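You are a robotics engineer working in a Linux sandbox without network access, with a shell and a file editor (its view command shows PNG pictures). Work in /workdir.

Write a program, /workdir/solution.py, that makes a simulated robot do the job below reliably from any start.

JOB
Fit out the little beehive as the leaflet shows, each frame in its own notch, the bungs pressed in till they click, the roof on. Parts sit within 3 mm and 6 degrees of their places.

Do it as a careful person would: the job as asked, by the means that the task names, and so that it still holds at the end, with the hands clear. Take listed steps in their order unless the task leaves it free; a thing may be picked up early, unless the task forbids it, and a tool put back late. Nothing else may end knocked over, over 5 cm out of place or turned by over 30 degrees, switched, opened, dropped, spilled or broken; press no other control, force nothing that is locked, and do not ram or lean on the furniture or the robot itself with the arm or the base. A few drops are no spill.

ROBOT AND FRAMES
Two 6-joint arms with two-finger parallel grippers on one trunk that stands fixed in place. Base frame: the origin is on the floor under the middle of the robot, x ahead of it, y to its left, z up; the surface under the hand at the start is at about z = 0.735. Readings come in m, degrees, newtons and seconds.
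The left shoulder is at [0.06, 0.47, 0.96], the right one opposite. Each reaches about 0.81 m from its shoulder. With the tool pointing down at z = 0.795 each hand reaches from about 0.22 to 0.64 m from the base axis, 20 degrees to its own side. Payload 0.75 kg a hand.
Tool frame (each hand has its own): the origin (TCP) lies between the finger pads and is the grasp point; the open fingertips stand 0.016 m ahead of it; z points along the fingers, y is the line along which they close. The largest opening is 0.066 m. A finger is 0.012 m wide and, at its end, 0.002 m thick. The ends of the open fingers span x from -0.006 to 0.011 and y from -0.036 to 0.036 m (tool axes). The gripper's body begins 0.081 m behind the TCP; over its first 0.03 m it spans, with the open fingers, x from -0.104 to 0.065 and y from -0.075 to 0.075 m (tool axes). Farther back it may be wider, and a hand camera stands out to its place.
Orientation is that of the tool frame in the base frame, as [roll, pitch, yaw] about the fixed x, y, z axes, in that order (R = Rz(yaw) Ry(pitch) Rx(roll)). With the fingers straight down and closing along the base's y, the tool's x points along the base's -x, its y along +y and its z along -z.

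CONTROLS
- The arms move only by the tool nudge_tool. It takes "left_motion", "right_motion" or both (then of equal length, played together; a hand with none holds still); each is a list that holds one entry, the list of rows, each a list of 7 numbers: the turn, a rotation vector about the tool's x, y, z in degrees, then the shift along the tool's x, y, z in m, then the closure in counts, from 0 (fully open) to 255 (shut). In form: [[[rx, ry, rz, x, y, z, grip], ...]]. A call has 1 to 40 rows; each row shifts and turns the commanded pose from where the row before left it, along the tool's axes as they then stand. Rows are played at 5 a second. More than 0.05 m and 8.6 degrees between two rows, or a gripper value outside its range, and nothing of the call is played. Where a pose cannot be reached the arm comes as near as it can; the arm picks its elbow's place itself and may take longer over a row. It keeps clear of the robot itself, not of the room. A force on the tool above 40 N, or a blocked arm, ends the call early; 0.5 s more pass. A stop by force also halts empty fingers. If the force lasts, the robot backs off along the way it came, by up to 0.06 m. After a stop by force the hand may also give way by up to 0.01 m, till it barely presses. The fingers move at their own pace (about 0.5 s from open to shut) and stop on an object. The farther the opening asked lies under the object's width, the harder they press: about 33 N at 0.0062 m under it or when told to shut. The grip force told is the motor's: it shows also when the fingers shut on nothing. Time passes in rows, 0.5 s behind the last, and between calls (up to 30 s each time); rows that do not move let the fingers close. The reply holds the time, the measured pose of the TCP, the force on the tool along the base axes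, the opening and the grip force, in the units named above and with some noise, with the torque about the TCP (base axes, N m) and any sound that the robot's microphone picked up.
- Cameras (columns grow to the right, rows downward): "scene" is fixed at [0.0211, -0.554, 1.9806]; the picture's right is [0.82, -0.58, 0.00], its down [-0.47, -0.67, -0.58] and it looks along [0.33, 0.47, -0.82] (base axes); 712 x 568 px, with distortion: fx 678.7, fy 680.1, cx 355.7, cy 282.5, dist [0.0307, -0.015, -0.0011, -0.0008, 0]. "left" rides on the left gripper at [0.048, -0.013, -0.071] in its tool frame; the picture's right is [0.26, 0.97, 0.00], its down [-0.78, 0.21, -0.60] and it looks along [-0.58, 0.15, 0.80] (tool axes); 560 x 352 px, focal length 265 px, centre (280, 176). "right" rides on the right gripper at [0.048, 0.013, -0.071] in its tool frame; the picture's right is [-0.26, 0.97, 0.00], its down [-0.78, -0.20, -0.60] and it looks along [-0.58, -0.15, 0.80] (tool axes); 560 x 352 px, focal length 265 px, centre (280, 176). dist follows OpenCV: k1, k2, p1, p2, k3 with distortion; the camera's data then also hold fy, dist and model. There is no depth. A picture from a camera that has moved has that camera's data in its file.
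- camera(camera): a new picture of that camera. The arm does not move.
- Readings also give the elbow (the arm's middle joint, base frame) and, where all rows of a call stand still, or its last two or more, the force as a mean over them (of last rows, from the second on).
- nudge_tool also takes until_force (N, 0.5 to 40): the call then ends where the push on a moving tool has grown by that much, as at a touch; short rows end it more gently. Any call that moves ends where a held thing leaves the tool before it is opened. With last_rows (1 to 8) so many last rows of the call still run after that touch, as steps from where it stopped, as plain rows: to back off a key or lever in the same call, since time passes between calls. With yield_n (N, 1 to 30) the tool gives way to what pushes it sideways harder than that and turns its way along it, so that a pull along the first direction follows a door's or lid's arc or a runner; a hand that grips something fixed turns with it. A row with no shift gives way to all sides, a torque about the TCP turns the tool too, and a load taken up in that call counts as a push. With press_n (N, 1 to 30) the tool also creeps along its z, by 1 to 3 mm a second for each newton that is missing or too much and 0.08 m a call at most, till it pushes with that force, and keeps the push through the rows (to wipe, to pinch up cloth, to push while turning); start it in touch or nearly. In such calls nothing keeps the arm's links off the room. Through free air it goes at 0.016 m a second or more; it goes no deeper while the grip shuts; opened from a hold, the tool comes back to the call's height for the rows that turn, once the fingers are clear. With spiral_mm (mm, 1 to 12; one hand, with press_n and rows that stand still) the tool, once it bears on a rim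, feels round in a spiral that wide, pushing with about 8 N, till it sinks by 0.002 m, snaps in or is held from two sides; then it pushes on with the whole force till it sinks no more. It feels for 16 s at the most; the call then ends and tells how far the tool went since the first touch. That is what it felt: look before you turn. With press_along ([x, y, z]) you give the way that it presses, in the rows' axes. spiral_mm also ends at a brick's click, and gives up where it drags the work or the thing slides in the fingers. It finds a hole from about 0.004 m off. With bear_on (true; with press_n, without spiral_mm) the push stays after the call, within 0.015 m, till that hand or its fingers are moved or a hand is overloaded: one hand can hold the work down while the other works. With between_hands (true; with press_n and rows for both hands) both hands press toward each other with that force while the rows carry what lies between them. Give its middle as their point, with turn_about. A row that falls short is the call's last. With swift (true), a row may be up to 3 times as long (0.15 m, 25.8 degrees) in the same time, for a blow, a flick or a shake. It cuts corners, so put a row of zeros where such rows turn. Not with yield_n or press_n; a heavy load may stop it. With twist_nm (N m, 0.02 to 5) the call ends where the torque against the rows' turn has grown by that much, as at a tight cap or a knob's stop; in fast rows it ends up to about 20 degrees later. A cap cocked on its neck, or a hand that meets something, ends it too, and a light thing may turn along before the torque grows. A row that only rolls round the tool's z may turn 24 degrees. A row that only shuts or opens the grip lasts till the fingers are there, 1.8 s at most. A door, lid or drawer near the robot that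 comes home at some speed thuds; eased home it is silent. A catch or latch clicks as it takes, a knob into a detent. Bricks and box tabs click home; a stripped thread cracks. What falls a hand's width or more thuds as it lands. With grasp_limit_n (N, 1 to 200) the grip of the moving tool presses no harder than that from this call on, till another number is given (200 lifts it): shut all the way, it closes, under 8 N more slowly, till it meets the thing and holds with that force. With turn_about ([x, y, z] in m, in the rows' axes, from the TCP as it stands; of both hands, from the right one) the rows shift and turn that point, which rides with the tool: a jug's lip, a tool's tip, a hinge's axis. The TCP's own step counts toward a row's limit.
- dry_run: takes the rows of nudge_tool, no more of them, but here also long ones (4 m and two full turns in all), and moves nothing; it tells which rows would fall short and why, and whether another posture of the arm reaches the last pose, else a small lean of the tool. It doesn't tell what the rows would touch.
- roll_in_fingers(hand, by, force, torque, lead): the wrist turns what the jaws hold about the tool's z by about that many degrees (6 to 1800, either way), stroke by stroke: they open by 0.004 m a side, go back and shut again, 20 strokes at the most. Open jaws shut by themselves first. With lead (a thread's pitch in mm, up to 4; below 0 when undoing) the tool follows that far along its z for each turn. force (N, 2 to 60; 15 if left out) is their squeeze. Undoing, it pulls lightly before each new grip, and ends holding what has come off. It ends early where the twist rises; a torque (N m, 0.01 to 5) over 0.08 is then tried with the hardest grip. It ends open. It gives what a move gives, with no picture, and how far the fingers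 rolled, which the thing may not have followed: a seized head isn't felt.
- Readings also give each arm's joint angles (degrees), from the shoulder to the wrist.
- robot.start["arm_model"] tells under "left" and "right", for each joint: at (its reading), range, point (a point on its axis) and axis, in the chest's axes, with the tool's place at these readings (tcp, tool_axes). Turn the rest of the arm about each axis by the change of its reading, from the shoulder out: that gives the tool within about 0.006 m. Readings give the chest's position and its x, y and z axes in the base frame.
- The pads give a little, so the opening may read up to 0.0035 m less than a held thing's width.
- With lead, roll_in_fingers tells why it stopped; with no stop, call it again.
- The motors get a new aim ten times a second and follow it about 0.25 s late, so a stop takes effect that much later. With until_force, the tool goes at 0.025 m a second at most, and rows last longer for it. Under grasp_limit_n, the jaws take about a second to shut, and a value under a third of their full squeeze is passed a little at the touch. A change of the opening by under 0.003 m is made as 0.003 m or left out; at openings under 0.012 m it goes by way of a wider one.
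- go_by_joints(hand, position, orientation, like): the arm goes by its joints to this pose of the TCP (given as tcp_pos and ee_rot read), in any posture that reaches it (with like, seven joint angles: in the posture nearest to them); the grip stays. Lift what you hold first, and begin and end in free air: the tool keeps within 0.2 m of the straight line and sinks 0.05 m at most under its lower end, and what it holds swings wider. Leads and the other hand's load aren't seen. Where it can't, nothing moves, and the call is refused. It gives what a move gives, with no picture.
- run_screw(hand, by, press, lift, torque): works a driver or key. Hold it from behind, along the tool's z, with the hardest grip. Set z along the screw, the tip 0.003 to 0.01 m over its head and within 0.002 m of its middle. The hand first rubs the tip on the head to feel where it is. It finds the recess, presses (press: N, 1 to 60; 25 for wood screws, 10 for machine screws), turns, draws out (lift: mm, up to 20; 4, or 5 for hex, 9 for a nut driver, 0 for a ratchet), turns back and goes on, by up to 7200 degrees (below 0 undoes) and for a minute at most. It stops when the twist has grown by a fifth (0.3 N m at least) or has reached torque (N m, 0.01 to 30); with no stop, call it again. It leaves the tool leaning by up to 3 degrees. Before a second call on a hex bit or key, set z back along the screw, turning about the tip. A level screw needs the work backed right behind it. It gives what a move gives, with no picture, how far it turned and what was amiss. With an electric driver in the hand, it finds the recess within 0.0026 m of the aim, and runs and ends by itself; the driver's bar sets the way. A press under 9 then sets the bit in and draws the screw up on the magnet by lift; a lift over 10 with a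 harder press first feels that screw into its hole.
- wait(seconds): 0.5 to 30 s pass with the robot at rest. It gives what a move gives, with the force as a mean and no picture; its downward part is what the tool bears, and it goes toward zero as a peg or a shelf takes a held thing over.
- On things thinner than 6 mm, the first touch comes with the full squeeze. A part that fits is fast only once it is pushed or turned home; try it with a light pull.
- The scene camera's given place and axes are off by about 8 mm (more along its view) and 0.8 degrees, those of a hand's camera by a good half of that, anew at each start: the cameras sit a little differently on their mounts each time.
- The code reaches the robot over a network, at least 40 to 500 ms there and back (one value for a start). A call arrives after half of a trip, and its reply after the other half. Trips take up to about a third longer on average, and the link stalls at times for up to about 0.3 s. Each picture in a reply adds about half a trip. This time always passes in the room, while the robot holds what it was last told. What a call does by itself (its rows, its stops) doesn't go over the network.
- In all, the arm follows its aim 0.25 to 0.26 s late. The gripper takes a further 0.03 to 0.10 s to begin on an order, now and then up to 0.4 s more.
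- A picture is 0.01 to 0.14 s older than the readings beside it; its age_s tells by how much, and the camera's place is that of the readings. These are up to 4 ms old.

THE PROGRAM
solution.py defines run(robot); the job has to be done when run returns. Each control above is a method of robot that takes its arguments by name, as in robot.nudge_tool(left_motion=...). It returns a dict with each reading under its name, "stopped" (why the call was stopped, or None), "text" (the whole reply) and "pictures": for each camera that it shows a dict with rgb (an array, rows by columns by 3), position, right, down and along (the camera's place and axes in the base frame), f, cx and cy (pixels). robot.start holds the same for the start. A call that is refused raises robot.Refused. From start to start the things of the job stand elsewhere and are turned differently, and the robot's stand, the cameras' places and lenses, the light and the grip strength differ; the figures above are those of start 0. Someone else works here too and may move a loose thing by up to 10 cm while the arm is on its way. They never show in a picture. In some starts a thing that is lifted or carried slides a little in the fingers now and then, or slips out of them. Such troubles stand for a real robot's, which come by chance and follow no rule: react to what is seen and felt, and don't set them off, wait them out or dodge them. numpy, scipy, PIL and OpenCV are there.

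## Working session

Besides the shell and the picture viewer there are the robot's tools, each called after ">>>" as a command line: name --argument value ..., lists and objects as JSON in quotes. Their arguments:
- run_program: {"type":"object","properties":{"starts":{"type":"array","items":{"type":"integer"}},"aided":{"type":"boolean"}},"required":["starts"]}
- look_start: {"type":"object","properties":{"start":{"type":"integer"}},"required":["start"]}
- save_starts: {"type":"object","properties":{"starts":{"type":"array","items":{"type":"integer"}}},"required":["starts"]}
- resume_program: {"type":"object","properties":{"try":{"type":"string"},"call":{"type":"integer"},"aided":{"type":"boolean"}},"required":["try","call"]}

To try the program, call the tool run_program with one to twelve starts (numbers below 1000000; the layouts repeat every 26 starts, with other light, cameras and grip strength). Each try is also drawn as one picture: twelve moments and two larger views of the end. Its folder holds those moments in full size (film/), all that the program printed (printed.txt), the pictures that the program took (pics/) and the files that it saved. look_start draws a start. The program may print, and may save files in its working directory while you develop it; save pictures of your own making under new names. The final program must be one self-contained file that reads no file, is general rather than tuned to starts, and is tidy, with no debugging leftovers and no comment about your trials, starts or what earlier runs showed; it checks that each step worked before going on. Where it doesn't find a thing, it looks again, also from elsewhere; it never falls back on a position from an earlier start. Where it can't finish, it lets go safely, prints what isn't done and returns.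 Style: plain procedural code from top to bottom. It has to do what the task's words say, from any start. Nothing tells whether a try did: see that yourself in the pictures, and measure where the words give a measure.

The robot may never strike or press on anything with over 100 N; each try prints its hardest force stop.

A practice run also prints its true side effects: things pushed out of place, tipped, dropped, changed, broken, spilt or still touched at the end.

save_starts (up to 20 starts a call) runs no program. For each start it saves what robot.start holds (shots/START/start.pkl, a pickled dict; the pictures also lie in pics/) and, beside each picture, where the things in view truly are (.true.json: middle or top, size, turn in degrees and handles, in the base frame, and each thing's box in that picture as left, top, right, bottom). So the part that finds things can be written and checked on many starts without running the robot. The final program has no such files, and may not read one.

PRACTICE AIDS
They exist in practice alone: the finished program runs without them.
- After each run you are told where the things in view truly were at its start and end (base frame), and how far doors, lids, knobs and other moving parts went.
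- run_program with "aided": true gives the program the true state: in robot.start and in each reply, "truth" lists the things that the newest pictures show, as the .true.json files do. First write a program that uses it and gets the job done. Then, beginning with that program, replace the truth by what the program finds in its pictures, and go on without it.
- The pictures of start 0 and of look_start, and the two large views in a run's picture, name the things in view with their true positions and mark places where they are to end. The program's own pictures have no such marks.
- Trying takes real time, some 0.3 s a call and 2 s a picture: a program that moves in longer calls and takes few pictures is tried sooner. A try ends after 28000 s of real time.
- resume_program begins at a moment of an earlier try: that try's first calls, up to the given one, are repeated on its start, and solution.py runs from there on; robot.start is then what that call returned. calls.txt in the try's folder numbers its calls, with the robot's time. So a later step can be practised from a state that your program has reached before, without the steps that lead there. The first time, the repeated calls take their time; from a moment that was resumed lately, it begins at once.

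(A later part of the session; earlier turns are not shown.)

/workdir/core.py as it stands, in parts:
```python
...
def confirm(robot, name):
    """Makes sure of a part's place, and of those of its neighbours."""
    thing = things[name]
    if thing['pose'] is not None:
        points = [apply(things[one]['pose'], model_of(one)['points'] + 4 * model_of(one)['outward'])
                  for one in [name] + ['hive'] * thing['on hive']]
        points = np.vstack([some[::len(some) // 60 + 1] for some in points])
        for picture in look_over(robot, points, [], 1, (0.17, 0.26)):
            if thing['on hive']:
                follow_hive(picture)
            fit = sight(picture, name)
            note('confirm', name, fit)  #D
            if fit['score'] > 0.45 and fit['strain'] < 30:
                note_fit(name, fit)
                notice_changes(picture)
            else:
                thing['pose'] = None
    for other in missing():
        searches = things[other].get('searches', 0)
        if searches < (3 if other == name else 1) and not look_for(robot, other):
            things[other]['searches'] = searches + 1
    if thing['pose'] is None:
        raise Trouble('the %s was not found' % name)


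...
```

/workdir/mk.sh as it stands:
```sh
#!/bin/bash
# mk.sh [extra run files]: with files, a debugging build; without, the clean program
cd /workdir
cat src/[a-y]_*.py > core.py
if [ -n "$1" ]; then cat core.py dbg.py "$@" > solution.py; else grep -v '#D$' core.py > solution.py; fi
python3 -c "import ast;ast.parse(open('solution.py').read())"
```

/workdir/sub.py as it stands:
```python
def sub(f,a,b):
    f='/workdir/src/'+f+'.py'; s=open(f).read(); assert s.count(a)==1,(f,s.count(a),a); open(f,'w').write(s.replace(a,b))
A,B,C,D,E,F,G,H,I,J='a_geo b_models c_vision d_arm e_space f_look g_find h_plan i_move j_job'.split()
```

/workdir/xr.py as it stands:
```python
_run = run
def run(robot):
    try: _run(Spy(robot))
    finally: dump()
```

```bash
cd /workdir && cat src/a_geo.py src/b_models.py src/c_vision.py | grep -v '#D$'
```

```text
"""Fits out the little beehive with two arms, guided by the cameras.

Every thing of the kit is a set of convex solids whose edges are fitted to the pictures. The hive
serves to calibrate both arms; then each part is found, gripped, measured in the fingers, put in
its place and checked there. Lengths are in m, those of the solids in mm, angles in degrees.
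"""
import collections
import itertools

import cv2
import numpy as np
from scipy.optimize import linear_sum_assignment, lsq_linear
from scipy.spatial import ConvexHull, KDTree
from scipy.spatial.transform import Rotation

random = np.random.default_rng(1)
X, Y, Z = np.eye(3)


# ---------------------------------------------------------------- poses

def turn(axis, degrees):
    """Rotation matrices about axis 0, 1 or 2."""
    angle = np.radians(degrees)
    i, j = (axis + 1) % 3, (axis + 2) % 3
    R = np.zeros(np.shape(angle) + (3, 3))
    R[..., axis, axis] = 1
    R[..., i, i] = R[..., j, j] = np.cos(angle)
    R[..., j, i], R[..., i, j] = np.sin(angle), -np.sin(angle)
    return R


def pose(R=np.eye(3), p=(0, 0, 0)):
    T = np.zeros(np.broadcast_shapes(R.shape[:-2], np.shape(p)[:-1]) + (4, 4))
    T[..., :3, :3], T[..., :3, 3], T[..., 3, 3] = R, p, 1
    return T


def shift(p):
    return pose(p=p)


def inverse(T):
    R = np.swapaxes(T[..., :3, :3], -1, -2)
    return pose(R, -(R @ T[..., :3, 3:])[..., 0])


def apply(T, points):
    return np.asarray(points) @ np.swapaxes(T[..., :3, :3], -1, -2) + T[..., None, :3, 3]


def as_pose(step):
    """The pose of a step: a shift and a rotation vector in radians."""
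    return pose(Rotation.from_rotvec(step[..., 3:]).as_matrix(), step[..., :3])


def as_step(T):
    return np.concatenate([T[..., :3, 3], Rotation.from_matrix(T[..., :3, :3]).as_rotvec()], -1)


def adjoint(T):
    """Carries a small step in the frame T over into the frame that T is given in."""
    R = T[:3, :3]
    return np.block([[R, np.cross(T[:3, 3], R.T).T], [0 * R, R]])


def spread(mm, degrees):
    """Standard deviations of a step."""
    return np.r_[np.broadcast_to(mm, 3) / 1000, np.radians(np.broadcast_to(degrees, 3))]


def covariance(mm, degrees, frame=np.eye(4)):
    """Covariance of a step whose deviations are given in another frame."""
    root = adjoint(frame) * spread(mm, degrees)
    return root @ root.T


def between(start, end, count):
    """Poses along the straight way from start to end, the start left out."""
    return start @ as_pose(np.linspace(0, 1, count + 1)[1:, None] * as_step(inverse(start) @ end))


def apart(A, B):
    """Distance and angle between two poses."""
    step = as_step(inverse(A) @ B)
    return np.linalg.norm(step[..., :3], axis=-1), np.degrees(np.linalg.norm(step[..., 3:], axis=-1))


# ---------------------------------------------------------------- shapes of the kit

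def box(x0, x1, y0, y1, z0, z1):
    return np.array([[x, y, z] for x in (x0, x1) for y in (y0, y1) for z in (z0, z1)], float)


def bevelled(x0, x1, y0, y1, z0, z1, by):
    return np.vstack([box(x0, x1, y0, y1, z0, z1 - by), box(x0 + by, x1 - by, y0 + by, y1 - by, z0, z1)])


def rounded(x0, x1, y0, y1, z0, z1, by):
    return np.vstack([box(x0, x1, y0 + by, y1 - by, z0 + by, z1 - by), box(x0 + by, x1 - by, y0, y1, z0 + by, z1 - by),
                      box(x0 + by, x1 - by, y0 + by, y1 - by, z0, z1)])


def ring(x, y, z, radius, count=24):
    angle = np.arange(count) * 2 * np.pi / count
    return np.c_[x + radius * np.cos(angle), y + radius * np.sin(angle), np.full(count, z)]


def turned(x, y, profile, count=24):
    return np.vstack([ring(x, y, z, radius, count) for z, radius in profile])


def mirrored(axis, *solids):
    flip = 1 - 2 * np.eye(3)[axis]
    return list(solids) + [(stuff, corners * flip) for stuff, corners in solids]


NOTCHES = [(97, 19.1), (63, 19.1), (29, 19.1), (-5, 19.1), (-39, 19.1), (-66, 11.1), (-95, 15.1)]


def hive_solids():
    """The hive: x leads from its entrance to its back, z up from its feet."""
    solids = [('teal', box(-66, 66, -127, 127, 13.6, 23.4)), ('teal', rounded(-85, -60, -40.2, 40.2, 12, 21.8, 2)),
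              ('black', box(-66.3, -66, -20, 20, 21.8, 33.8))]
    solids += mirrored(0, ('teal', box(59.9, 66, -114.9, 114.9, 23.4, 116.1)),
                       ('wood', box(49.8, 59.9, -114.9, 114.9, 23.4, 98.9)))
    solids += mirrored(1, ('teal', box(-66, 66, 114.9, 127, 23.4, 116.1)),
                       ('metal', box(-81.6, -66, 25.8, 31, 21.8, 39.8)),
                       ('metal', box(-81.6, -79.1, 18, 25.8, 21.8, 39.8)),
                       ('wood', rounded(-124.2, -60, 19.9, 36.2, 2, 11.8, 2)),
                       ('peg', turned(-101, 28, [(11.8, 2.9), (23.8, 2.9), (24.9, 2)], 12)),
                       *mirrored(0, ('wood', box(48, 62.5, 100.5, 116.8, 0, 13.6))))
    edges = [114.9] + [y + side * width / 2 for y, width in NOTCHES for side in (1, -1)] + [-114.9]
    for high, low in zip(edges[::2], edges[1::2]):
        crest = box(49.8, 59.9, low + (low > -114), high - (high < 114), 115, 117)
        solids += mirrored(0, ('wood', np.vstack([box(49.8, 59.9, low, high, 98.9, 115), crest])))
    return solids


def frame_solids(bar, comb):
    return [(bar, box(-59, 59, -9, 9, 71, 82)), ('comb', box(-39, 39, -comb, comb, 7, 71)),
            ('wood', box(-39, 39, -8, 8, 0, 7))] + mirrored(0, ('wood', box(39, 45.5, -8, 8, 0, 71)))


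def holder_solids(x, y, height):
    return (mirrored(1, ('holder', box(-x, x, y - 3.3, y, 0, height)))
            + mirrored(0, ('holder', box(x - 3.3, x, 3.3 - y, y - 3.3, 0, height))))


def finger_solids(width):
    """The fingers in the tool's frame: a wedge, a bulge and a base each."""
    wedge = np.array([[8, 0.36, 16.2], [-1.55, 0.1, 15.6], [8, 1.85, 16.2], [-1.55, 1.6, 15.6],
                      [21, 7, -47], [-27.5, 7.2, -57], [21, 28.8, -47], [-27.5, 33, -57]])
    bulge = turned(14.5, -51.4, [(7.8, 12.9), (25, 12.9)], 16)[:, [0, 2, 1]]
    aside = Y * width * 500
    return mirrored(1, ('wedge', wedge + aside), ('bulge', bulge + aside), ('base', box(-25, 24, 8, 25, -68, -54) + aside))


HAND_BODY = [('rail', box(-27, 30, -75, 75, -111, -81)), ('motor', box(-30, 30, -25, 25, -215, -111)),
             ('bracket', box(-65, -30, -14, 14, -135, -112)), ('camera', box(30, 65, -25, 25, -90, -62)),
             ('block', apply(pose(turn(1, 25), [-82.5, 0, -104.6]), box(-22, 22, -22, 22, -30, 0)))]
SOLIDS = {
    'hive': hive_solids(),
    'block': [('red', box(-6, 6, -25, 25, 8, 30)), ('red', bevelled(-6, 6, -13, 13, 30, 44, 1))]
    + mirrored(1, ('red', box(-6, 6, 6, 25, 0, 8))),
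    'landing': [('yellow', box(-19.5, 19.5, -40, 40, 0, 7.6)), ('yellow', bevelled(-19.5, -9.5, -18, 18, 7.6, 19.6, 1))],
    'honey': frame_solids('yellow', 8),
    'brood': frame_solids('brown', 8),
    'foundation': frame_solids('white', 1.5),
    'excluder': [('metal', box(-59, 59, -5, 5, 76.5, 87)), ('metal', box(-42.3, 42.3, -3, 3, 0, 8))]
    + mirrored(0, ('metal', box(42.3, 48.2, -3, 3, 0, 76.5))),
    'feeder': [('green', box(-59, 59, -7, 7, 73.3, 84))] + mirrored(1, ('green', box(-47, 47, 14, 17.1, 0, 72.8)))
    + mirrored(0, ('green', box(44, 47, -14, 14, 0, 72.8))) + [('green', box(-44, 44, -14, 14, 0, 3.2))],
    'crown': [('wood', box(-66, 66, -127, 127, 3.9, 10.6)), ('wood', box(-57.6, 57.6, -7, 7, 10.6, 27.8))]
    + mirrored(0, ('wood', box(57.6, 66, -127, 127, 10.6, 30)))
    + mirrored(1, ('wood', box(-57.6, 57.6, 118.4, 127, 10.6, 30)), ('wood', box(-47.5, 47.5, 94, 113, 0, 3.9))),
    'bung': [('black', turned(0, 0, [(7, 14), (20.8, 14), (22, 12.8)])), ('cork', turned(0, 0, [(0, 7.5), (1.5, 9), (7, 9)]))],
    'roof': [('teal', bevelled(-8, 8, -45, 45, 38.8, 58.7, 1.5)), ('tin', box(-75.8, 75.8, -136.8, 136.8, 32.7, 38.8)),
             ('teal', box(-75, 75, -136, 136, 0, 32.7))],
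    'frame holder': holder_solids(50, 12.8, 12),
    'excluder holder': holder_solids(51.6, 6.6, 10),
    'board': [('grey', box(-175, 155, -440, 440, -9, 0))],
    'table': [('wood', box(-2000, 2000, -2000, 2000, -500, -9))],
    'stand': [('black', box(-500, 180, -650, 650, 0, 840))] + mirrored(1, ('black', box(-20, 140, 390, 550, 840, 1010))),
    'leaflet': [('paper', box(0, 150, -235, 235, 0, 305))],
    'clutter': [('any', box(-400, 300, -700, 700, 0, 95))],
}
HOLES = {'landing': [ring(4, y, 7.6, 3.55, 16) for y in (-28, 28)], 'crown': [ring(0, y, 10.6, 9.4) for y in (-69.5, 69.5)]}


def build_model(solids, holes=(), gap=2.0):
    """Points along those edges of the solids that can show, and the solids' bounding planes."""
    planes, edges = [], [(a, b, Z, Z, -1) for hole in holes for a, b in zip(hole, np.roll(hole, 1, 0))]
    for number, (_, corners) in enumerate(solids):
        hull = ConvexHull(corners)
        faces = hull.equations
        planes.append(faces[np.unique(faces.round(4) + 0.0, axis=0, return_index=True)[1]])
        for face, neighbours in enumerate(hull.neighbors):
            for corner, other in enumerate(neighbours):
                if other > face and faces[face, :3] @ faces[other, :3] < 0.9999:
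                    ends = corners[np.delete(hull.simplices[face], corner)]
                    edges.append((*ends, faces[face, :3], faces[other, :3], number))
    start, end, first, second, solid = map(np.array, zip(*edges))
    length = np.linalg.norm(end - start, axis=1)
    count = np.maximum(1, np.round(length / gap)).astype(int)
    edge = np.repeat(np.arange(len(edges)), count)
    points = start[edge] + (end - start)[edge] * np.concatenate([(np.arange(n) + 0.5) / n for n in count])[:, None]
    first, second, solid = first[edge], second[edge], solid[edge]
    most = max(map(len, planes))
    planes = np.array([np.resize(faces, (most, 4)) for faces in planes])

    # An edge is gone where a solid of the same stuff continues one of its faces, or where it is buried.
    ways = np.array([first - second, second - first, first + second])
    inside = np.array([(planes[..., :3] @ (points + 0.2 * way).T + planes[..., 3:]).max(1) < 0 for way in ways])
    inside &= np.arange(len(solids))[:, None] != solid
    beside = np.where(inside.any(1), inside.argmax(1), -1)
    filled = (beside >= 0).sum(0)
    stuff = np.array([name for name, _ in solids] + ['hole'])
    keep = (solid < 0) | (filled % 2 == 0) | ((filled == 1) & (stuff[beside[:2].max(0)] != stuff[solid]))
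    outward = ways[np.where(beside[2] < 0, 2, np.where(beside[0] < 0, 0, 1)), np.arange(len(points))]
    samples = dict(points=points / 1000, along=((end - start) / count[:, None])[edge] / 1000, outward=outward / 4000,
                   first=first, second=second, stuff=stuff[solid], convex=(filled == 0) & (solid >= 0),
                   smooth=(solid >= 0) & ((first * second).sum(1) > 0.85))
    boxes = np.array([[corners.min(0), corners.max(0)] for _, corners in solids]) / 1000
    return dict({key: value[keep] for key, value in samples.items()}, planes=planes * [1, 1, 1, 0.001], boxes=boxes,
                outline=box(*np.c_[boxes[:, 0].min(0), boxes[:, 1].max(0)].ravel()))


def surface_points(solids, gap):
    """The solids' corners, and points on their faces about gap apart."""
    points = []
    for _, corners in solids:
        triangles = corners[ConvexHull(corners).simplices]
        count = int(2 * np.ptp(corners, axis=0).max() / gap) + 1
        shares = np.array([(i, j, count - i - j) for i in range(count + 1) for j in range(count + 1 - i)]) / count
        dense = np.vstack([corners, *(shares @ triangles)])
        points += [corners[::len(corners) // 12 + 1], dense[np.unique(np.round(dense / gap), axis=0, return_index=True)[1]]]
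    return np.unique(np.vstack(points), axis=0) / 1000


MODELS = {kind: build_model(solids, HOLES.get(kind, ()), 2.0 if kind not in ('table', 'stand', 'clutter') else 200)
          for kind, solids in SOLIDS.items()}


# ---------------------------------------------------------------- fitting shapes to pictures

def project(picture, points):
    """Pixels of points that are given in the camera's frame."""
    depth = np.maximum(points[..., 2], 1e-3)
    x, y = points[..., 0] / depth, points[..., 1] / depth
    if picture.get('dist') is not None:
        k1, k2, p1, p2 = picture['dist'][:4]
        r = np.minimum(x * x + y * y, 1)
        radial = 1 + k1 * r + k2 * r * r
        x, y = x * radial + 2 * p1 * x * y + p2 * (r + 2 * x * x), y * radial + p1 * (r + 2 * y * y) + 2 * p2 * x * y
    return np.stack([picture['f'] * x + picture['cx'], (picture.get('fy') or picture['f']) * y + picture['cy']], -1) - 0.5


def eye_of(picture):
    return inverse(picture['view'])[:3, 3]


def pixel_values(image, pixels, outside):
    column, row = np.moveaxis(np.round(pixels).astype(int), -1, 0)
    height, width = image.shape[:2]
    values = image[np.clip(row, 0, height - 1), np.clip(column, 0, width - 1)]
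    values[(column < 2) | (column > width - 3) | (row < 2) | (row > height - 3)] = outside
    return values


def develop(shot):
    """A picture of the robot with what the fitting needs; 'view' takes points into the camera's frame."""
    axes = Rotation.from_matrix(np.array([shot['right'], shot['down'], shot['along']], float).T).as_matrix()
    return dict(shot, view=inverse(pose(axes, shot['position'])), hidden=np.zeros(shot['rgb'].shape[:2], bool),
                light=cv2.GaussianBlur(shot['rgb'].astype(np.float32) + 30, (0, 0), 0.7),
                hsv=cv2.cvtColor(cv2.GaussianBlur(shot['rgb'].astype(np.float32), (0, 0), 1), cv2.COLOR_RGB2HSV))


def mask_of(picture, solids, T):
    """The pixels that solids at the pose T cover."""
    mask = np.zeros(picture['rgb'].shape[:2], np.uint8)
    for _, corners in solids:
        local = apply(picture['view'] @ T, corners / 1000)
        if local[:, 2].max() > 0.01:
            cv2.fillConvexPoly(mask, cv2.convexHull(np.clip(project(picture, local), -9000, 9000).round().astype(np.int32)), 1)
    return cv2.dilate(mask, np.ones((5, 5), np.uint8)) > 0


def free_share(model, eye, points):
    """How much of each line of sight from eye to the points is free of the model's solids."""
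    if len(points) > 3000:
        return np.concatenate([free_share(model, eye, half) for half in np.array_split(points, 2)])
    planes = model['planes'].astype(np.float32)
    height = (planes[..., :3] @ eye.astype(np.float32) + planes[..., 3])[..., None]
    rise = planes[..., :3] @ (points - eye).T.astype(np.float32)
    crossing = -height / np.where(rise == 0, np.float32(1e-12), rise)
    entry = np.where(rise < 0, crossing, 0).max(1)
    return np.where(entry < np.where(rise >= 0, crossing, 1).min(1), entry, 1).min(0)


def unscreened(eye, points, screens):
    """Which of the points can be seen from eye past the screens (model, pose)."""
    seen = np.ones(len(points), bool)
    for model, T in screens:
        seen[seen] = free_share(model, apply(inverse(T), [eye])[0], apply(inverse(T), points[seen])) == 1
    return seen


def shown(picture, model, T, screens=(), in_view=True):
    """Edge points of the model at the pose T that the camera can see, about three pixels apart."""
    local = picture['view'] @ T
    eye = inverse(local)[:3, 3]
    points = apply(local, model['points'])
    pixels = project(picture, points)
    first, second = (((eye - model['points']) * model[face]).sum(1) > 0 for face in ('first', 'second'))
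    good = (points[:, 2] > 0.015) & (~model['smooth'] | (first != second)) & (first | second | ~model['convex'])
    if in_view:
        good &= ~pixel_values(picture['hidden'], pixels, True)
    index = np.flatnonzero(good)
    size = np.linalg.norm(project(picture, points[index] + model['along'][index] @ local[:3, :3].T) - pixels[index], axis=1)
    index = index[np.diff(np.floor(np.cumsum(np.minimum(size / 3, 1))), prepend=0) > 0]
    lifted = apply(T, model['points'][index] + model['outward'][index])
    index = index[unscreened(eye_of(picture), lifted, [(model, T), *screens])]

    # An edge that shows close behind a nearer one would be mistaken for it.
    pairs = index[KDTree(pixels[index]).query_pairs(4, output_type='ndarray')]
    depth = points[pairs, 2]
    return np.setdiff1d(index, pairs[depth > depth[:, ::-1] * (1 + 12 / picture['f'])])


def edge_offsets(picture, model, T, index, reach):
    """For each edge point: pixels to the nearest edge of the picture, its strength, how a step of T moves the point,
    and the variance of the offset, which counts in that real edges are rounded."""
    local = picture['view'] @ T
    points = apply(local, model['points'][index])
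    pixels = project(picture, points)
    tangent = project(picture, points + 0.1 * model['along'][index] @ local[:3, :3].T) - pixels
    tangent /= np.linalg.norm(tangent, axis=1, keepdims=True) + 1e-12
    normal = np.c_[-tangent[:, 1], tangent[:, 0]]
    slope = np.c_[normal, -(normal * points[:, :2]).sum(1) / points[:, 2]] * (picture['f'] / points[:, 2:]) @ local[:3, :3]
    ticks = np.arange(-reach - 1, reach + 1.01, 0.5)
    line = pixels[:, None] + ticks[:, None] * normal[:, None]
    profile = sum(cv2.remap(picture['light'], (line + side * tangent[:, None]).astype(np.float32), None, cv2.INTER_LINEAR,
                            borderMode=cv2.BORDER_REPLICATE) for side in (-1.2, 0, 1.2))
    contrast = np.linalg.norm((profile[:, 2:] - profile[:, :-2]) / profile.mean(1, keepdims=True), axis=2)
    before, here, after, ticks = contrast[:, :-2], contrast[:, 1:-1], contrast[:, 2:], ticks[2:-2]
    peak = (here >= before) & (here > after) & (here > 0.03) & ~pixel_values(picture['hidden'], line[:, 2:-2], True)
    merit = peak * np.sqrt(np.minimum(here, 0.6)) * np.exp(-0.5 * (ticks / (0.6 * reach)) ** 2)
    best = np.arange(len(index)), merit.argmax(1)
    found = merit[best] > 0
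    offset = ticks[best[1]] + 0.25 * (before - after)[best] / np.minimum((before - 2 * here + after)[best], -1e-6)
    return (found * offset, found * np.minimum(here[best] / 0.15, 1), np.c_[slope, np.cross(model['points'][index], slope)],
            reach ** 2 / 2 + (0.0015 * picture['f'] / points[:, 2]) ** 2)


def refine(views, T, expected, doubt, reaches=(8, 5, 3, 2, 2)):
    """Fits a pose to the edges in views (picture, model, screens), given what was expected and with what covariance."""
    prior = np.linalg.inv(doubt)
    for number, reach in enumerate(reaches):
        if number % 2 == 0:
            indices = [shown(picture, model, T, screens) for picture, model, screens in views]
        found = [edge_offsets(picture, model, T, index, reach)
                 for (picture, model, _), index in zip(views, indices) if len(index)]
        if not found:
            return dict(pose=expected, doubt=doubt, score=0.0, count=0, strain=0.0)
        offset, strength, jacobian, variance = map(np.concatenate, zip(*found))
        away, step = as_step(inverse(expected) @ T), np.zeros(6)
        for scale in (0.5, 0.5, 0.3, 0.3):
            weight = strength / (1 + ((offset - jacobian @ step) / (scale * reach)) ** 2) ** 2 / variance
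            information = jacobian.T * weight @ jacobian + prior
            step = np.linalg.solve(information, jacobian.T * weight @ offset - prior @ away)
        T = T @ as_pose(step)
    score = np.mean(strength * np.exp(-0.5 * ((offset - jacobian @ step) / 0.8) ** 2))
    strain = (away + step) @ prior @ (away + step)
    return dict(pose=T, doubt=np.linalg.inv(information), score=score, count=len(offset), strain=strain)


def edge_maps(picture, blur):
    """How near each pixel lies to an edge, for each of twelve directions."""
    if ('edges', blur) not in picture:
        across, down = (cv2.Sobel(np.log(picture['light']), -1, *way) / 8 for way in ((1, 0), (0, 1)))
        a, b, c = (across * across).sum(2), (down * down).sum(2), (across * down).sum(2)
        strength, angle = np.clip((np.sqrt(a + b) - 0.02) / 0.1, 0, 1) * ~picture['hidden'], np.arctan2(2 * c, a - b)
        disc = cv2.getStructuringElement(cv2.MORPH_ELLIPSE, (2 * blur + 1, 2 * blur + 1))
        maps = [cv2.GaussianBlur(strength * np.maximum(np.cos(angle - k * np.float32(np.pi / 6)), 0) ** 6, (0, 0), 0.8)
                for k in range(12)]
        maps = np.dstack([cv2.GaussianBlur(cv2.dilate(one, disc), (0, 0), 0.6 * blur) for one in maps])
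        maps[picture['hidden']] = maps[:2] = maps[-2:] = maps[:, :2] = maps[:, -2:] = 0.2
        picture['edges', blur] = (250 * maps).astype(np.uint8)
    return picture['edges', blur]


def rough_scores(picture, model, poses, index, blur):
    """How well these edge points lie on the picture's edges, for many poses."""
    maps, scores = edge_maps(picture, blur), []
    index = index[::len(index) // 90 + 1]
    for first in range(0, len(poses), 4000):
        local = (picture['view'] @ poses[first:first + 4000]).astype(np.float32)
        pixels = project(picture, apply(local, model['points'][index].astype(np.float32)))
        tangent = project(picture, apply(local, (model['points'] + model['along'])[index].astype(np.float32))) - pixels
        direction = np.round(np.arctan2(tangent[..., 0], -tangent[..., 1]) * (12 / np.pi)).astype(int) % 12
        column, row = (np.clip(pixels[..., k] + 0.5, 0, maps.shape[1 - k] - 1).astype(int) for k in (0, 1))
        scores.append(maps[row, column, direction].sum(1) / 250 / max(len(index), 1))
    return np.concatenate(scores)


def merit(fit):
    return (fit['score'] - 0.3) * fit['count'] - fit['strain'] / 2


def search(views, expected, doubt, tries=3000, keep=5):
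    """Like refine, but it first tries many poses that the covariance allows."""
    poses = expected @ as_pose(random.normal(size=(tries, 6)) @ np.linalg.cholesky(doubt).T)
    scores = sum(rough_scores(picture, model, poses, shown(picture, model, expected, screens), 4)
                 for picture, model, screens in views)
    starts = [expected, *poses[np.argsort(-scores)[:keep]]]
    return max((refine(views, start, expected, doubt, (10, 8, 5, 3, 2, 2)) for start in starts), key=merit)
```

```bash
cd /workdir && cat src/d_arm.py src/e_space.py src/f_look.py | grep -v '#D$'
```

```text
# ---------------------------------------------------------------- the arms

HANDS = ('left', 'right')
OTHER = {'left': 'right', 'right': 'left'}
SIDE = {'left': -1, 'right': 1}
UPPER_ARM, FOREARM, TOOL = np.array([0.06, 0, 0.2999]), 0.3, 0.19973
STRAIGHT = np.degrees(np.arctan2(UPPER_ARM[0], UPPER_ARM[2]))
LOWEST, HIGHEST = np.array([-175, -104, 15, -175, 8, -175]), np.array([175, 70, 178, 175, 126, 175])
STIFFNESS = np.array([200, 265, 227, 57, 60, 10])
LOADS = {'roof': 2.3, 'crown board': 1.4}
OPEN = 0.066
arms, sounds = {}, []


def shoulder(hand):
    return np.array([0.06, -0.47 * SIDE[hand], 0.96])


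def linkage(hand, q):
    """Elbow, wrist and tool pose that an arm without faults has at the joint angles q."""
    q = np.moveaxis(q, -1, 0)
    upper = turn(2, SIDE[hand] * q[0]) @ turn(1, q[1])
    lower = upper @ turn(1, q[2])
    elbow = shoulder(hand) + upper @ UPPER_ARM
    wrist = elbow + FOREARM * lower[..., 2]
    R = lower @ turn(2, SIDE[hand] * q[3]) @ turn(1, q[4]) @ turn(2, SIDE[hand] * q[5])
    return elbow, wrist, pose(R, wrist + TOOL * R[..., 2])


def tool_pose(hand, q=None):
    """Where the tool truly is when the joints read q, or as they read now."""
    arm = arms[hand]
    return arm['base'] @ linkage(hand, (arm['q'] if q is None else q) + arm['offsets'])[2] @ arm['flange']


def joints_for(hand, T):
    """Joint readings that bring the tool truly to the poses T; a straight elbow means out of reach."""
    arm = arms[hand]
    T = inverse(arm['base']) @ T @ inverse(arm['flange'])
    x, y, z = np.moveaxis(T[..., :3, 3] - TOOL * T[..., :3, 2] - shoulder(hand), -1, 0)
    upper, square = np.linalg.norm(UPPER_ARM), x * x + y * y + z * z
    bend = np.arccos(np.clip((square - upper ** 2 - FOREARM ** 2) / (2 * upper * FOREARM), -1, 1))
    lift = np.arctan2(np.hypot(x, y), z) - np.arctan2(FOREARM * np.sin(bend), upper + FOREARM * np.cos(bend))
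    waist = np.arctan2(y, x)
    M = np.swapaxes(turn(2, np.degrees(waist)) @ turn(1, np.degrees(lift + bend)), -1, -2) @ T[..., :3, :3]
    q = np.degrees(np.stack([waist, lift, bend, np.arctan2(M[..., 1, 2], M[..., 0, 2]), np.arccos(np.clip(M[..., 2, 2], -1, 1)),
                             np.arctan2(M[..., 2, 1], -M[..., 2, 0])], -1))
    return q * [SIDE[hand], 1, 1, SIDE[hand], 1, SIDE[hand]] + [0, -STRAIGHT, STRAIGHT, 0, 0, 0] - arm['offsets']


def joint_room(q):
    """Degrees left to the nearest limit of a joint."""
    return np.minimum(q - LOWEST, HIGHEST - q).min(-1)


def derivative(function, values, size=0.01):
    """Steps in its own frame that the pose function(values) makes for a change of each value."""
    back = inverse(function(values))
    return np.array([as_step(back @ function(values + size * unit)) for unit in np.eye(len(values))]).T / size


def note_pose(hand, read):
    """Sharpens the coarse joint readings with the finer reading of the tool's pose."""
    arm, noise = arms[hand], spread(0.1, 0.05)
    jacobian = derivative(lambda q: linkage(hand, q)[2], arm['q']) / noise[:, None]
    miss = as_step(inverse(linkage(hand, arm['q'])[2]) @ read) / noise
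    arm['q'] = arm['q'] + np.linalg.solve(jacobian.T @ jacobian + np.eye(6) / 0.06 ** 2, jacobian.T @ miss)


def read_pose(hand, reply):
    return pose(Rotation.from_euler('xyz', reply[hand + '_ee_rot'], degrees=True).as_matrix(), reply[hand + '_tcp_pos'])


def note_readings(reply):
    sounds.append(str(reply.get('heard')))
    for hand, arm in arms.items():
        arm['q'], arm['width'] = np.delete(reply[hand + '_joint angles'], 2), reply[hand + '_grip_width']
        arm['force'] = np.array(reply[hand + '_wrist_force'])
        note_pose(hand, read_pose(hand, reply))
    return reply


def lever_of(hand, q):
    T = linkage(hand, q)[2]
    return np.hypot(*(T[:3, 3] - 0.12 * T[:3, 2] - shoulder(hand))[:2])


def lag(hand, q, way):
    """How far the soft joints rest from their command after moving this way (1, -1, or 0 for the middle)."""
    lever, load = lever_of(hand, q), LOADS.get(arms[hand]['held'], 0)
    forward = np.array([-0.1, 1.3 * lever - 0.45, -0.2, -0.15, -0.05, -0.15])
    backward = np.array([0.1, (5.4 + 0.4 * load) * lever - 0.05, 0.75 + 0.1 * load, 0.15, 0.35, 0.15])
    return (forward + backward + way * (forward - backward)) / 2


def grip_counts(width):
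    return int(round(255 * (1 - np.clip(width / OPEN, 0, 1))))


def send(robot, hand, commands):
    """Leads the arm's command through these joint angles, a row each, or more where a row would be too long."""
    arm, rows, reached = arms[hand], [], []
    for command in commands:
        start = reached[-1] if reached else arm['command']
        length, angle = apart(linkage(hand, start)[2], linkage(hand, command)[2])
        count = int(max(length / 0.04, angle / 7, np.abs(command - start).max() / 9)) + 1
        way = np.linspace(start, command, count + 1)
        poses = linkage(hand, way)[2]
        steps = as_step(inverse(poses[:-1]) @ poses[1:])
        rows += np.c_[np.degrees(steps[:, 3:]), steps[:, :3], np.full(count, grip_counts(arm['grip']))].tolist()
        reached += list(way[1:])
    for first in range(0, len(rows), 40):
        reply = note_readings(robot.nudge_tool(**{hand + '_motion': [rows[first:first + 40]]}))
        arm['command'] = reached[:first + 40][-1]
        if reply['stopped']:
            arm['command'] = arm['q'] - lag(hand, arm['q'], 0)
            return False
    return True


def follow(robot, hand, path, touching=False):
    """Moves the joints along a path, taking up their play wherever one of them turns back."""
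    arm = arms[hand]
    before = last = arm['q']
    behind, way, commands = before - arm['command'], np.zeros(6), []
    for q in path:
        way = np.where(np.abs(q - last) > 0.02, np.sign(q - last), way)
        needed = np.where(way != 0, lag(hand, q, way), np.clip(behind, lag(hand, q, 1), lag(hand, q, -1)))
        if np.abs(needed - behind).max() > 0.6:
            commands.append(last - behind - 0.9 * (needed - behind))
        commands.append(q - needed)
        last, behind = q, needed
    free = send(robot, hand, commands)
    if free and not touching:
        behind = arm['q'] - arm['command']
        possible = np.clip(behind, lag(hand, arm['q'], 1), lag(hand, arm['q'], -1))
        moved = (way != 0) & (np.ptp(np.vstack([before, *path[:-1], arm['q']]), axis=0) > 0.1)
        arm['command'] = arm['command'] + 0.8 * (behind - np.where(moved, lag(hand, arm['q'], way), possible))
    return free


def eased(start, end, hand):
    """Joint angles from start to end, slow at both ends."""
    length, angle = apart(tool_pose(hand, start), tool_pose(hand, end))
    count = int(max(length / 0.028, angle / 5, np.abs(end - start).max() / 5.5)) + 2
    return start + (end - start) * (1 - np.cos(np.linspace(0, np.pi, count + 1)[1:, None])) / 2


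def straight(hand, start, end, pace):
    """Joint angles that take the tool straight from one pose to another near by."""
    length, angle = apart(start, end)
    return np.clip(joints_for(hand, between(start, end, int(max(length / pace, angle / 3)) + 1)), LOWEST, HIGHEST)


def set_grip(robot, hand, width):
    arms[hand]['grip'] = width
    send(robot, hand, [arms[hand]['command']])


def start_arms(robot):
    for hand in HANDS:
        camera = inverse(develop(robot.start['pictures'][hand])['view'] @ read_pose(hand, robot.start))
        arms[hand] = dict(base=np.eye(4), offsets=np.zeros(6), flange=np.eye(4), given_camera=camera, camera=camera,
                          grip=OPEN, held=None)
    note_readings(robot.start)
    for hand, arm in arms.items():
        arm['command'] = arm['q'] - lag(hand, arm['q'], 0)


# ---------------------------------------------------------------- keeping clear of the room

things, done = {}, set()
FINGER_POINTS = np.vstack([surface_points(finger_solids(0)[:1], 7), surface_points(finger_solids(0)[1:3], 16)])
BODY_POINTS = surface_points(HAND_BODY, 22)


class Trouble(Exception):
    """A step that did not work out."""


def put_thing(name, kind, T):
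    things[name] = dict(things.get(name, {}), kind=kind, pose=T)


def model_of(name):
    return MODELS[things[name]['kind']]


def standing(*but):
    """The things whose place is known and that no hand holds."""
    held = [arm['held'] for arm in arms.values()]
    return [name for name, thing in things.items() if thing['pose'] is not None and name not in held and name not in but]


def hand_points(width):
    """Points on the hand, and the room to leave around each."""
    finger = FINGER_POINTS + Y * width / 2
    points = np.vstack([finger, finger * [1, -1, 1], BODY_POINTS])
    return points, np.clip(-0.06 * points[:, 2], 0, 0.005)


def distance_to(model, points, far):
    """How far points in the model's frame lie outside the boxes round its solids, up to far."""
    boxes, points = model['boxes'].astype(np.float32), points.astype(np.float32)
    distance = np.maximum(boxes[:, 0].min(0) - points, points - boxes[:, 1].max(0)).max(-1)
    x, y, z = points[distance < far].T.copy()
    least = np.full(len(x), far, np.float32)
    for (x0, y0, z0), (x1, y1, z1) in boxes:
        least = np.minimum(least, np.maximum.reduce([x0 - x, x - x1, y0 - y, y - y1, z0 - z, z - z1]))
    distance[distance < far] = least
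    return np.minimum(distance, far)


def room_around(points, pad, but=(), far=0.05):
    """For sets of points (sets, points, 3): the least distance of each set to the standing things, up to far."""
    room = np.full(len(points), far)
    low, high = points.min(1), points.max(1)
    for name in standing(*but):
        model, T = model_of(name), things[name]['pose']
        corners = apply(T, model['outline'])
        near = np.maximum(corners.min(0) - high, low - corners.max(0)).max(1) < far + np.max(pad)
        if near.any():
            distance = distance_to(model, apply(inverse(T), points[near]), far + np.max(pad)) - pad
            room[near] = np.minimum(room[near], distance.min(1))
    return room


def arm_points(hand, q, width=None):
    """Points on the forearm and on the hand, as it is or else empty and opened so far, with the room to leave around each."""
    arm = arms[hand]
    points, pad = hand_points(arm['grip'] if width is None else width)
    if arm['held'] and width is None:
        carried = apply(things[arm['held']]['in tool'], model_of(arm['held'])['points'][::5])
        points, pad = np.vstack([points, carried]), np.r_[pad, np.zeros(len(carried))]
    elbow, wrist, _ = linkage(hand, q + arm['offsets'])
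    forearm = apply(arm['base'], elbow[:, None] + np.linspace(0, 1, 8)[:, None] * (wrist - elbow)[:, None])
    return np.concatenate([apply(tool_pose(hand, q), points), forearm], 1), np.r_[pad, np.full(8, 0.045)]


def arm_gap(points, pad, other, other_pad):
    """For each set of one arm's points: the least distance to any of the other arm's."""
    gap, nearest = KDTree(other.reshape(-1, 3)).query(points[:, ::-3], distance_upper_bound=0.15)
    return (gap - other_pad[nearest % len(other_pad)] - pad[::-3]).min(1)


def clearance(hand, q, width=None, coming=()):
    """For each of many sets of joint angles: the least distance to the room and to the other arm, also at its coming angles."""
    own, other = arm_points(hand, q, width), arm_points(OTHER[hand], np.array([arms[OTHER[hand]]['q'], *coming]))
    return np.minimum(room_around(*own), arm_gap(*own, *other) - 0.03)


def raised(hand, q, height, inward=0.0):
    """Joint angles with the hand so much higher, and drawn in so far or as far as that height takes."""
    T = shift(Z * height) @ tool_pose(hand, q)
    out = T[:3, 3] - TOOL * T[:3, 2] - apply(arms[hand]['base'], [shoulder(hand)])[0]
    radius = np.hypot(*out[:2])
    T[:2, 3] += out[:2] / radius * min(-inward, np.sqrt(max(0.58 ** 2 - out[2] ** 2, 0.01)) - radius)
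    higher = joints_for(hand, T)
    if joint_room(higher) < 0 or np.abs(higher - q)[3:].max() > 60:
        higher[3:] = q[3:]
    return np.clip(higher, LOWEST, HIGHEST)


def way_grade(hand, stations):
    """How well a way keeps clear of everything, from 0 (too close) to 3; near its ends it may come as close as they are."""
    q = np.vstack([stations[0], *(eased(a, b, hand) for a, b in zip(stations, stations[1:]))])
    q = np.vstack([np.stack([q[:-1], (q[:-1] + q[1:]) / 2], 1).reshape(-1, 6), q[-1]])
    gone = np.r_[0, np.cumsum(np.linalg.norm(np.diff(tool_pose(hand, q)[:, :3, 3], axis=0), axis=1))]
    room = clearance(hand, q)
    return sum((room + 0.002 > np.minimum(np.minimum(room[0] + slope * gone, room[-1] + slope * (gone[-1] - gone)), margin)).all()
               for margin, slope in ((0.008, 0.1), (0.025, 0.1), (0.025, 0.3)))


def ways_to(hand, goal):
    """Ways to try, each as a list of stations: the direct one, ever higher ones, and then detours."""
    start = arms[hand]['q']
    for ups in sorted(itertools.product((0, 0.04, 0.09, 0.15, 0.22), repeat=2), key=sum):
        yield [start, *(raised(hand, q, up) for q, up in zip((start, goal), ups) if up), goal]
    for scale in np.linspace(0, 1.3, 90):
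        first, last = (raised(hand, q, *random.uniform([0.02, 0], [0.2, 0.08])) for q in (start, goal))
        middle = (first + last) / 2 + scale * random.normal([0, -15, 10, 0, 0, 0], [12, 10, 15, 25, 20, 25])
        yield [start, first, np.clip(middle, LOWEST, HIGHEST), last, goal]


def travel(robot, hand, goal):
    """Takes the arm to these joint angles through free air."""
    grade, way = 0, None
    for number, stations in enumerate(ways_to(hand, goal)):
        grade, way = max((grade, way), (way_grade(hand, stations), stations), key=lambda one: one[0])
        if grade > (2 if number < 24 else 1):
            break
    if way is None:
        raise Trouble('the %s arm finds no free way' % hand)
    if not follow(robot, hand, np.vstack([eased(a, b, hand) for a, b in zip(way, way[1:])])):
        raise Trouble('the %s arm was stopped on its way' % hand)


def park(robot, hand):
    resting = np.array([-60, -25, 112, 0, 90, 0])
    if np.abs(arms[hand]['q'] - resting).max() > 5:
        travel(robot, hand, resting)


# ---------------------------------------------------------------- looking, and calibrating on the hive

BOARD_TOP, BOARD_THICKNESS = 0.744, 0.009
FAULTS = np.r_[1, 1, 1, 3, 2, 3, spread([18, 18, 6], 0.7), spread(1.5, 0.3)]
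scene = {}


def photograph(robot, camera):
    picture = develop(robot.camera(camera=camera)['pictures'][camera])
    if camera in arms:
        arm = arms[camera]
        note_pose(camera, inverse(arm['given_camera'] @ picture['view']))
        picture.update(q=arm['q'], width=arm['width'])
        place_picture(picture, camera)
    else:
        picture['view'] = scene.get('view', picture['view'])
    for hand, arm in arms.items():
        if hand != camera and (arm['held'] or camera == 'scene'):
            picture['hidden'] |= mask_of(picture, finger_solids(arm['width']) + HAND_BODY, tool_pose(hand))
    return picture


def place_picture(picture, hand):
    tool = tool_pose(hand, picture['q'])
    picture['view'] = inverse(tool @ arms[hand]['camera'])
    picture['hidden'] = mask_of(picture, finger_solids(picture['width']), tool)


def screens(*but):
    """What may stand in the way of a look."""
    held = [(model_of(arm['held']), tool_pose(hand) @ things[arm['held']]['in tool'])
            for hand, arm in arms.items() if arm['held'] not in (None, *but)]
    return held + [(model_of(name), things[name]['pose']) for name in standing('table', 'board', 'stand', 'clutter', *but)]


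def viewpoints(hand, target, distances, elevations, count=2500):
    """Joint angles from which the hand's camera looks past the fingers at the target."""
    azimuth, roll = random.uniform(-180, 180, (2, count))
    sight = turn(2, azimuth) @ turn(1, 90 + random.uniform(*elevations, count)) @ turn(2, roll)
    camera = pose(sight @ turn(0, -17), target - sight[:, :, 2] * random.uniform(*distances, (count, 1)))
    q = joints_for(hand, camera @ inverse(arms[hand]['camera']))
    return q[(joint_room(q) > 8) & (np.abs(q[:, 3]) < 110)]


def sets_level(T, height):
    return pose(turn(2, np.degrees(np.arctan2(T[1, 0] - T[0, 1], T[0, 0] + T[1, 1]))), [T[0, 3], T[1, 3], height])


def find_hive(robot):
    """Finds the hive in the scene camera's picture. From here on, all places are reckoned from it."""
    x, y, yaw = (v.ravel() for v in np.meshgrid(np.arange(0.4, 0.7, 0.007), np.arange(-0.3, 0.3, 0.007), np.arange(-16, 17, 4)))
    poses = pose(turn(2, yaw), np.c_[x, y, np.full(len(x), BOARD_TOP)])
    for _ in range(3):
        picture = photograph(robot, 'scene')
        scores = rough_scores(picture, MODELS['hive'], poses, shown(picture, MODELS['hive'], poses[len(poses) // 2]), 2)
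        fits = []
        for start in poses[np.argsort(-scores)[:12]]:
            doubt = covariance([10, 10, 1], [0.2, 0.2, 3]) + covariance(8, 0.6, inverse(picture['view'] @ start))
            fits.append((refine([(picture, MODELS['hive'], ())], start, start, doubt, (5, 4, 3, 2, 2)), start, doubt))
        fit, start, doubt = max(fits, key=lambda one: one[0]['score'])
        if fit['score'] > 0.4:
            break
    else:
        raise Trouble('the hive was not found')
    views = [(picture, MODELS['hive'], ()), (picture, MODELS['board'], [(MODELS['hive'], fit['pose'])])]
    seen = refine(views, fit['pose'], start, doubt, (5, 4, 3, 2, 2))['pose']
    hive = sets_level(seen, BOARD_TOP)
    scene['view'] = picture['view'] = picture['view'] @ seen @ inverse(hive)
    for name in ('hive', 'board', 'table', 'clutter'):
        put_thing(name, name, hive)
    put_thing('leaflet', 'leaflet', hive @ pose(turn(1, 32), [0.17, 0, -BOARD_THICKNESS]))
    return picture


def calibrate_camera(hand, pictures):
    """Finds the camera's true place on the hand from the outlines of the fingers."""
    views, given = [], arms[hand]['given_camera']
    for picture in pictures:
        model = build_model(finger_solids(picture['width']), gap=0.5)
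        tips = (model['stuff'] == 'wedge') & (model['points'][:, 2] > -0.036)
        model.update({key: value[tips] for key, value in model.items() if len(value) == len(tips)}, smooth=tips[tips])
        views.append((dict(picture, view=np.eye(4), hidden=np.zeros_like(picture['hidden'])), model, ()))
    fit = search(views, inverse(given), covariance(3.5, 0.3, given), 6000, 8)
    arms[hand]['camera'] = inverse(fit['pose'])
    return fit['score'] > 0.6


def hive_in_camera(hand, q, faults):
    """Gives the arm these faults, in units of their usual size; returns where its camera would see the hive."""
    arm, values = arms[hand], faults * FAULTS
    arm.update(offsets=values[:6], base=shift(shoulder(hand)) @ as_pose(values[6:12]) @ shift(-shoulder(hand)),
               flange=as_pose(values[12:]))
    return inverse(tool_pose(hand, q) @ arm['camera']) @ things['hive']['pose']


def fit_faults(hand, sightings):
    """The arm's faults that explain the sightings of the hive best, their covariance, and each sighting's misfit."""
    faults = np.zeros(len(FAULTS))
    for round_ in range(7):
        information, pull, misfits = np.eye(len(faults)), -faults, []
        for q, seen, doubt in sightings:
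            jacobian = derivative(lambda values: hive_in_camera(hand, q, values), faults)
            miss, weight = as_step(inverse(hive_in_camera(hand, q, faults)) @ seen), np.linalg.inv(doubt)
            misfits.append(miss @ weight @ miss)
            weight = weight / (1 + misfits[-1] / 20 * (round_ > 2))
            information, pull = information + jacobian.T @ weight @ jacobian, pull + jacobian.T @ weight @ miss
        faults = faults + np.linalg.solve(information, pull)
    return faults, np.linalg.inv(information), np.array(misfits)


def telling_views(hand, count):
    """Views of the hive that together tell most about the arm's faults, in a handy order."""
    candidates = viewpoints(hand, apply(things['hive']['pose'], [[-0.02, 0, 0.08]])[0], (0.2, 0.3), (35, 80))
    candidates = candidates[clearance(hand, candidates, OPEN) > 0.04][:60]
    rows = [derivative(lambda values: hive_in_camera(hand, q, values), np.zeros(len(FAULTS))) / spread(0.4, 0.15)[:, None]
            for q in candidates]
    hive_in_camera(hand, arms[hand]['q'], np.zeros(len(FAULTS)))
    information, chosen = np.eye(len(FAULTS)), []
    for _ in range(count):
        chosen.append(np.argmax([np.linalg.slogdet(information + row.T @ row)[1] for row in rows]))
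        information = information + rows[chosen[-1]].T @ rows[chosen[-1]]
    return sorted(candidates[chosen], key=lambda q: q[5])


def sight_hive(hand, pictures):
    """Fits the hive to one picture after the other, each guided by those before, and gives the arm the faults that
    explain them. Sightings at odds with the rest are made anew. Returns how many agree."""
    sightings, (faults, doubt, misfits) = {}, fit_faults(hand, [])
    for _ in range(3):
        for number in sorted(set(range(len(pictures))) - set(sightings)):
            picture = pictures[number]
            jacobian = derivative(lambda values: hive_in_camera(hand, picture['q'], values), faults)
            noise = covariance(0.2, 0.04, inverse(hive_in_camera(hand, picture['q'], faults)))
            place_picture(picture, hand)
            leeway = jacobian @ doubt @ jacobian.T + 25 * noise
            fit = search([(picture, MODELS['hive'], ())], things['hive']['pose'], leeway, 8000)
            if fit['score'] > 0.55:
                sightings[number] = picture['q'], picture['view'] @ fit['pose'], fit['doubt'] + noise
                faults, doubt, misfits = fit_faults(hand, sightings.values())
        sightings = {number: sightings[number] for number, misfit in zip(sightings, misfits) if misfit < 20}
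        faults, doubt, misfits = fit_faults(hand, sightings.values())
    hive_in_camera(hand, arms[hand]['q'], faults)
    return len(sightings)


def calibrate_arm(robot, hand):
    """Looks at the hive from several sides and works out how the arm and its camera differ from their readings."""
    pictures = []
    for count in (6, 4, 4):
        for q, width in zip(telling_views(hand, count), (OPEN, 0.045, 0.025, 0.035, 0.055, OPEN)):
            arms[hand]['grip'] = width
            travel(robot, hand, q)
            pictures.append(photograph(robot, hand))
        arms[hand]['grip'] = OPEN
        if calibrate_camera(hand, pictures) and sight_hive(hand, pictures) >= 6:
            arms[hand]['open view'] = pictures[0]
            return put_thing('stand', 'stand', arms[hand]['base'])
    raise Trouble('the %s arm could not be calibrated' % hand)
```

```bash
cd /workdir && python - <<'E'
from sub import *
sub(G,"if searches < (3 if other == name else 1)","if searches < (5 if other == name else 1)")
E
./mk.sh xr.py
```

```text
(no output)
```

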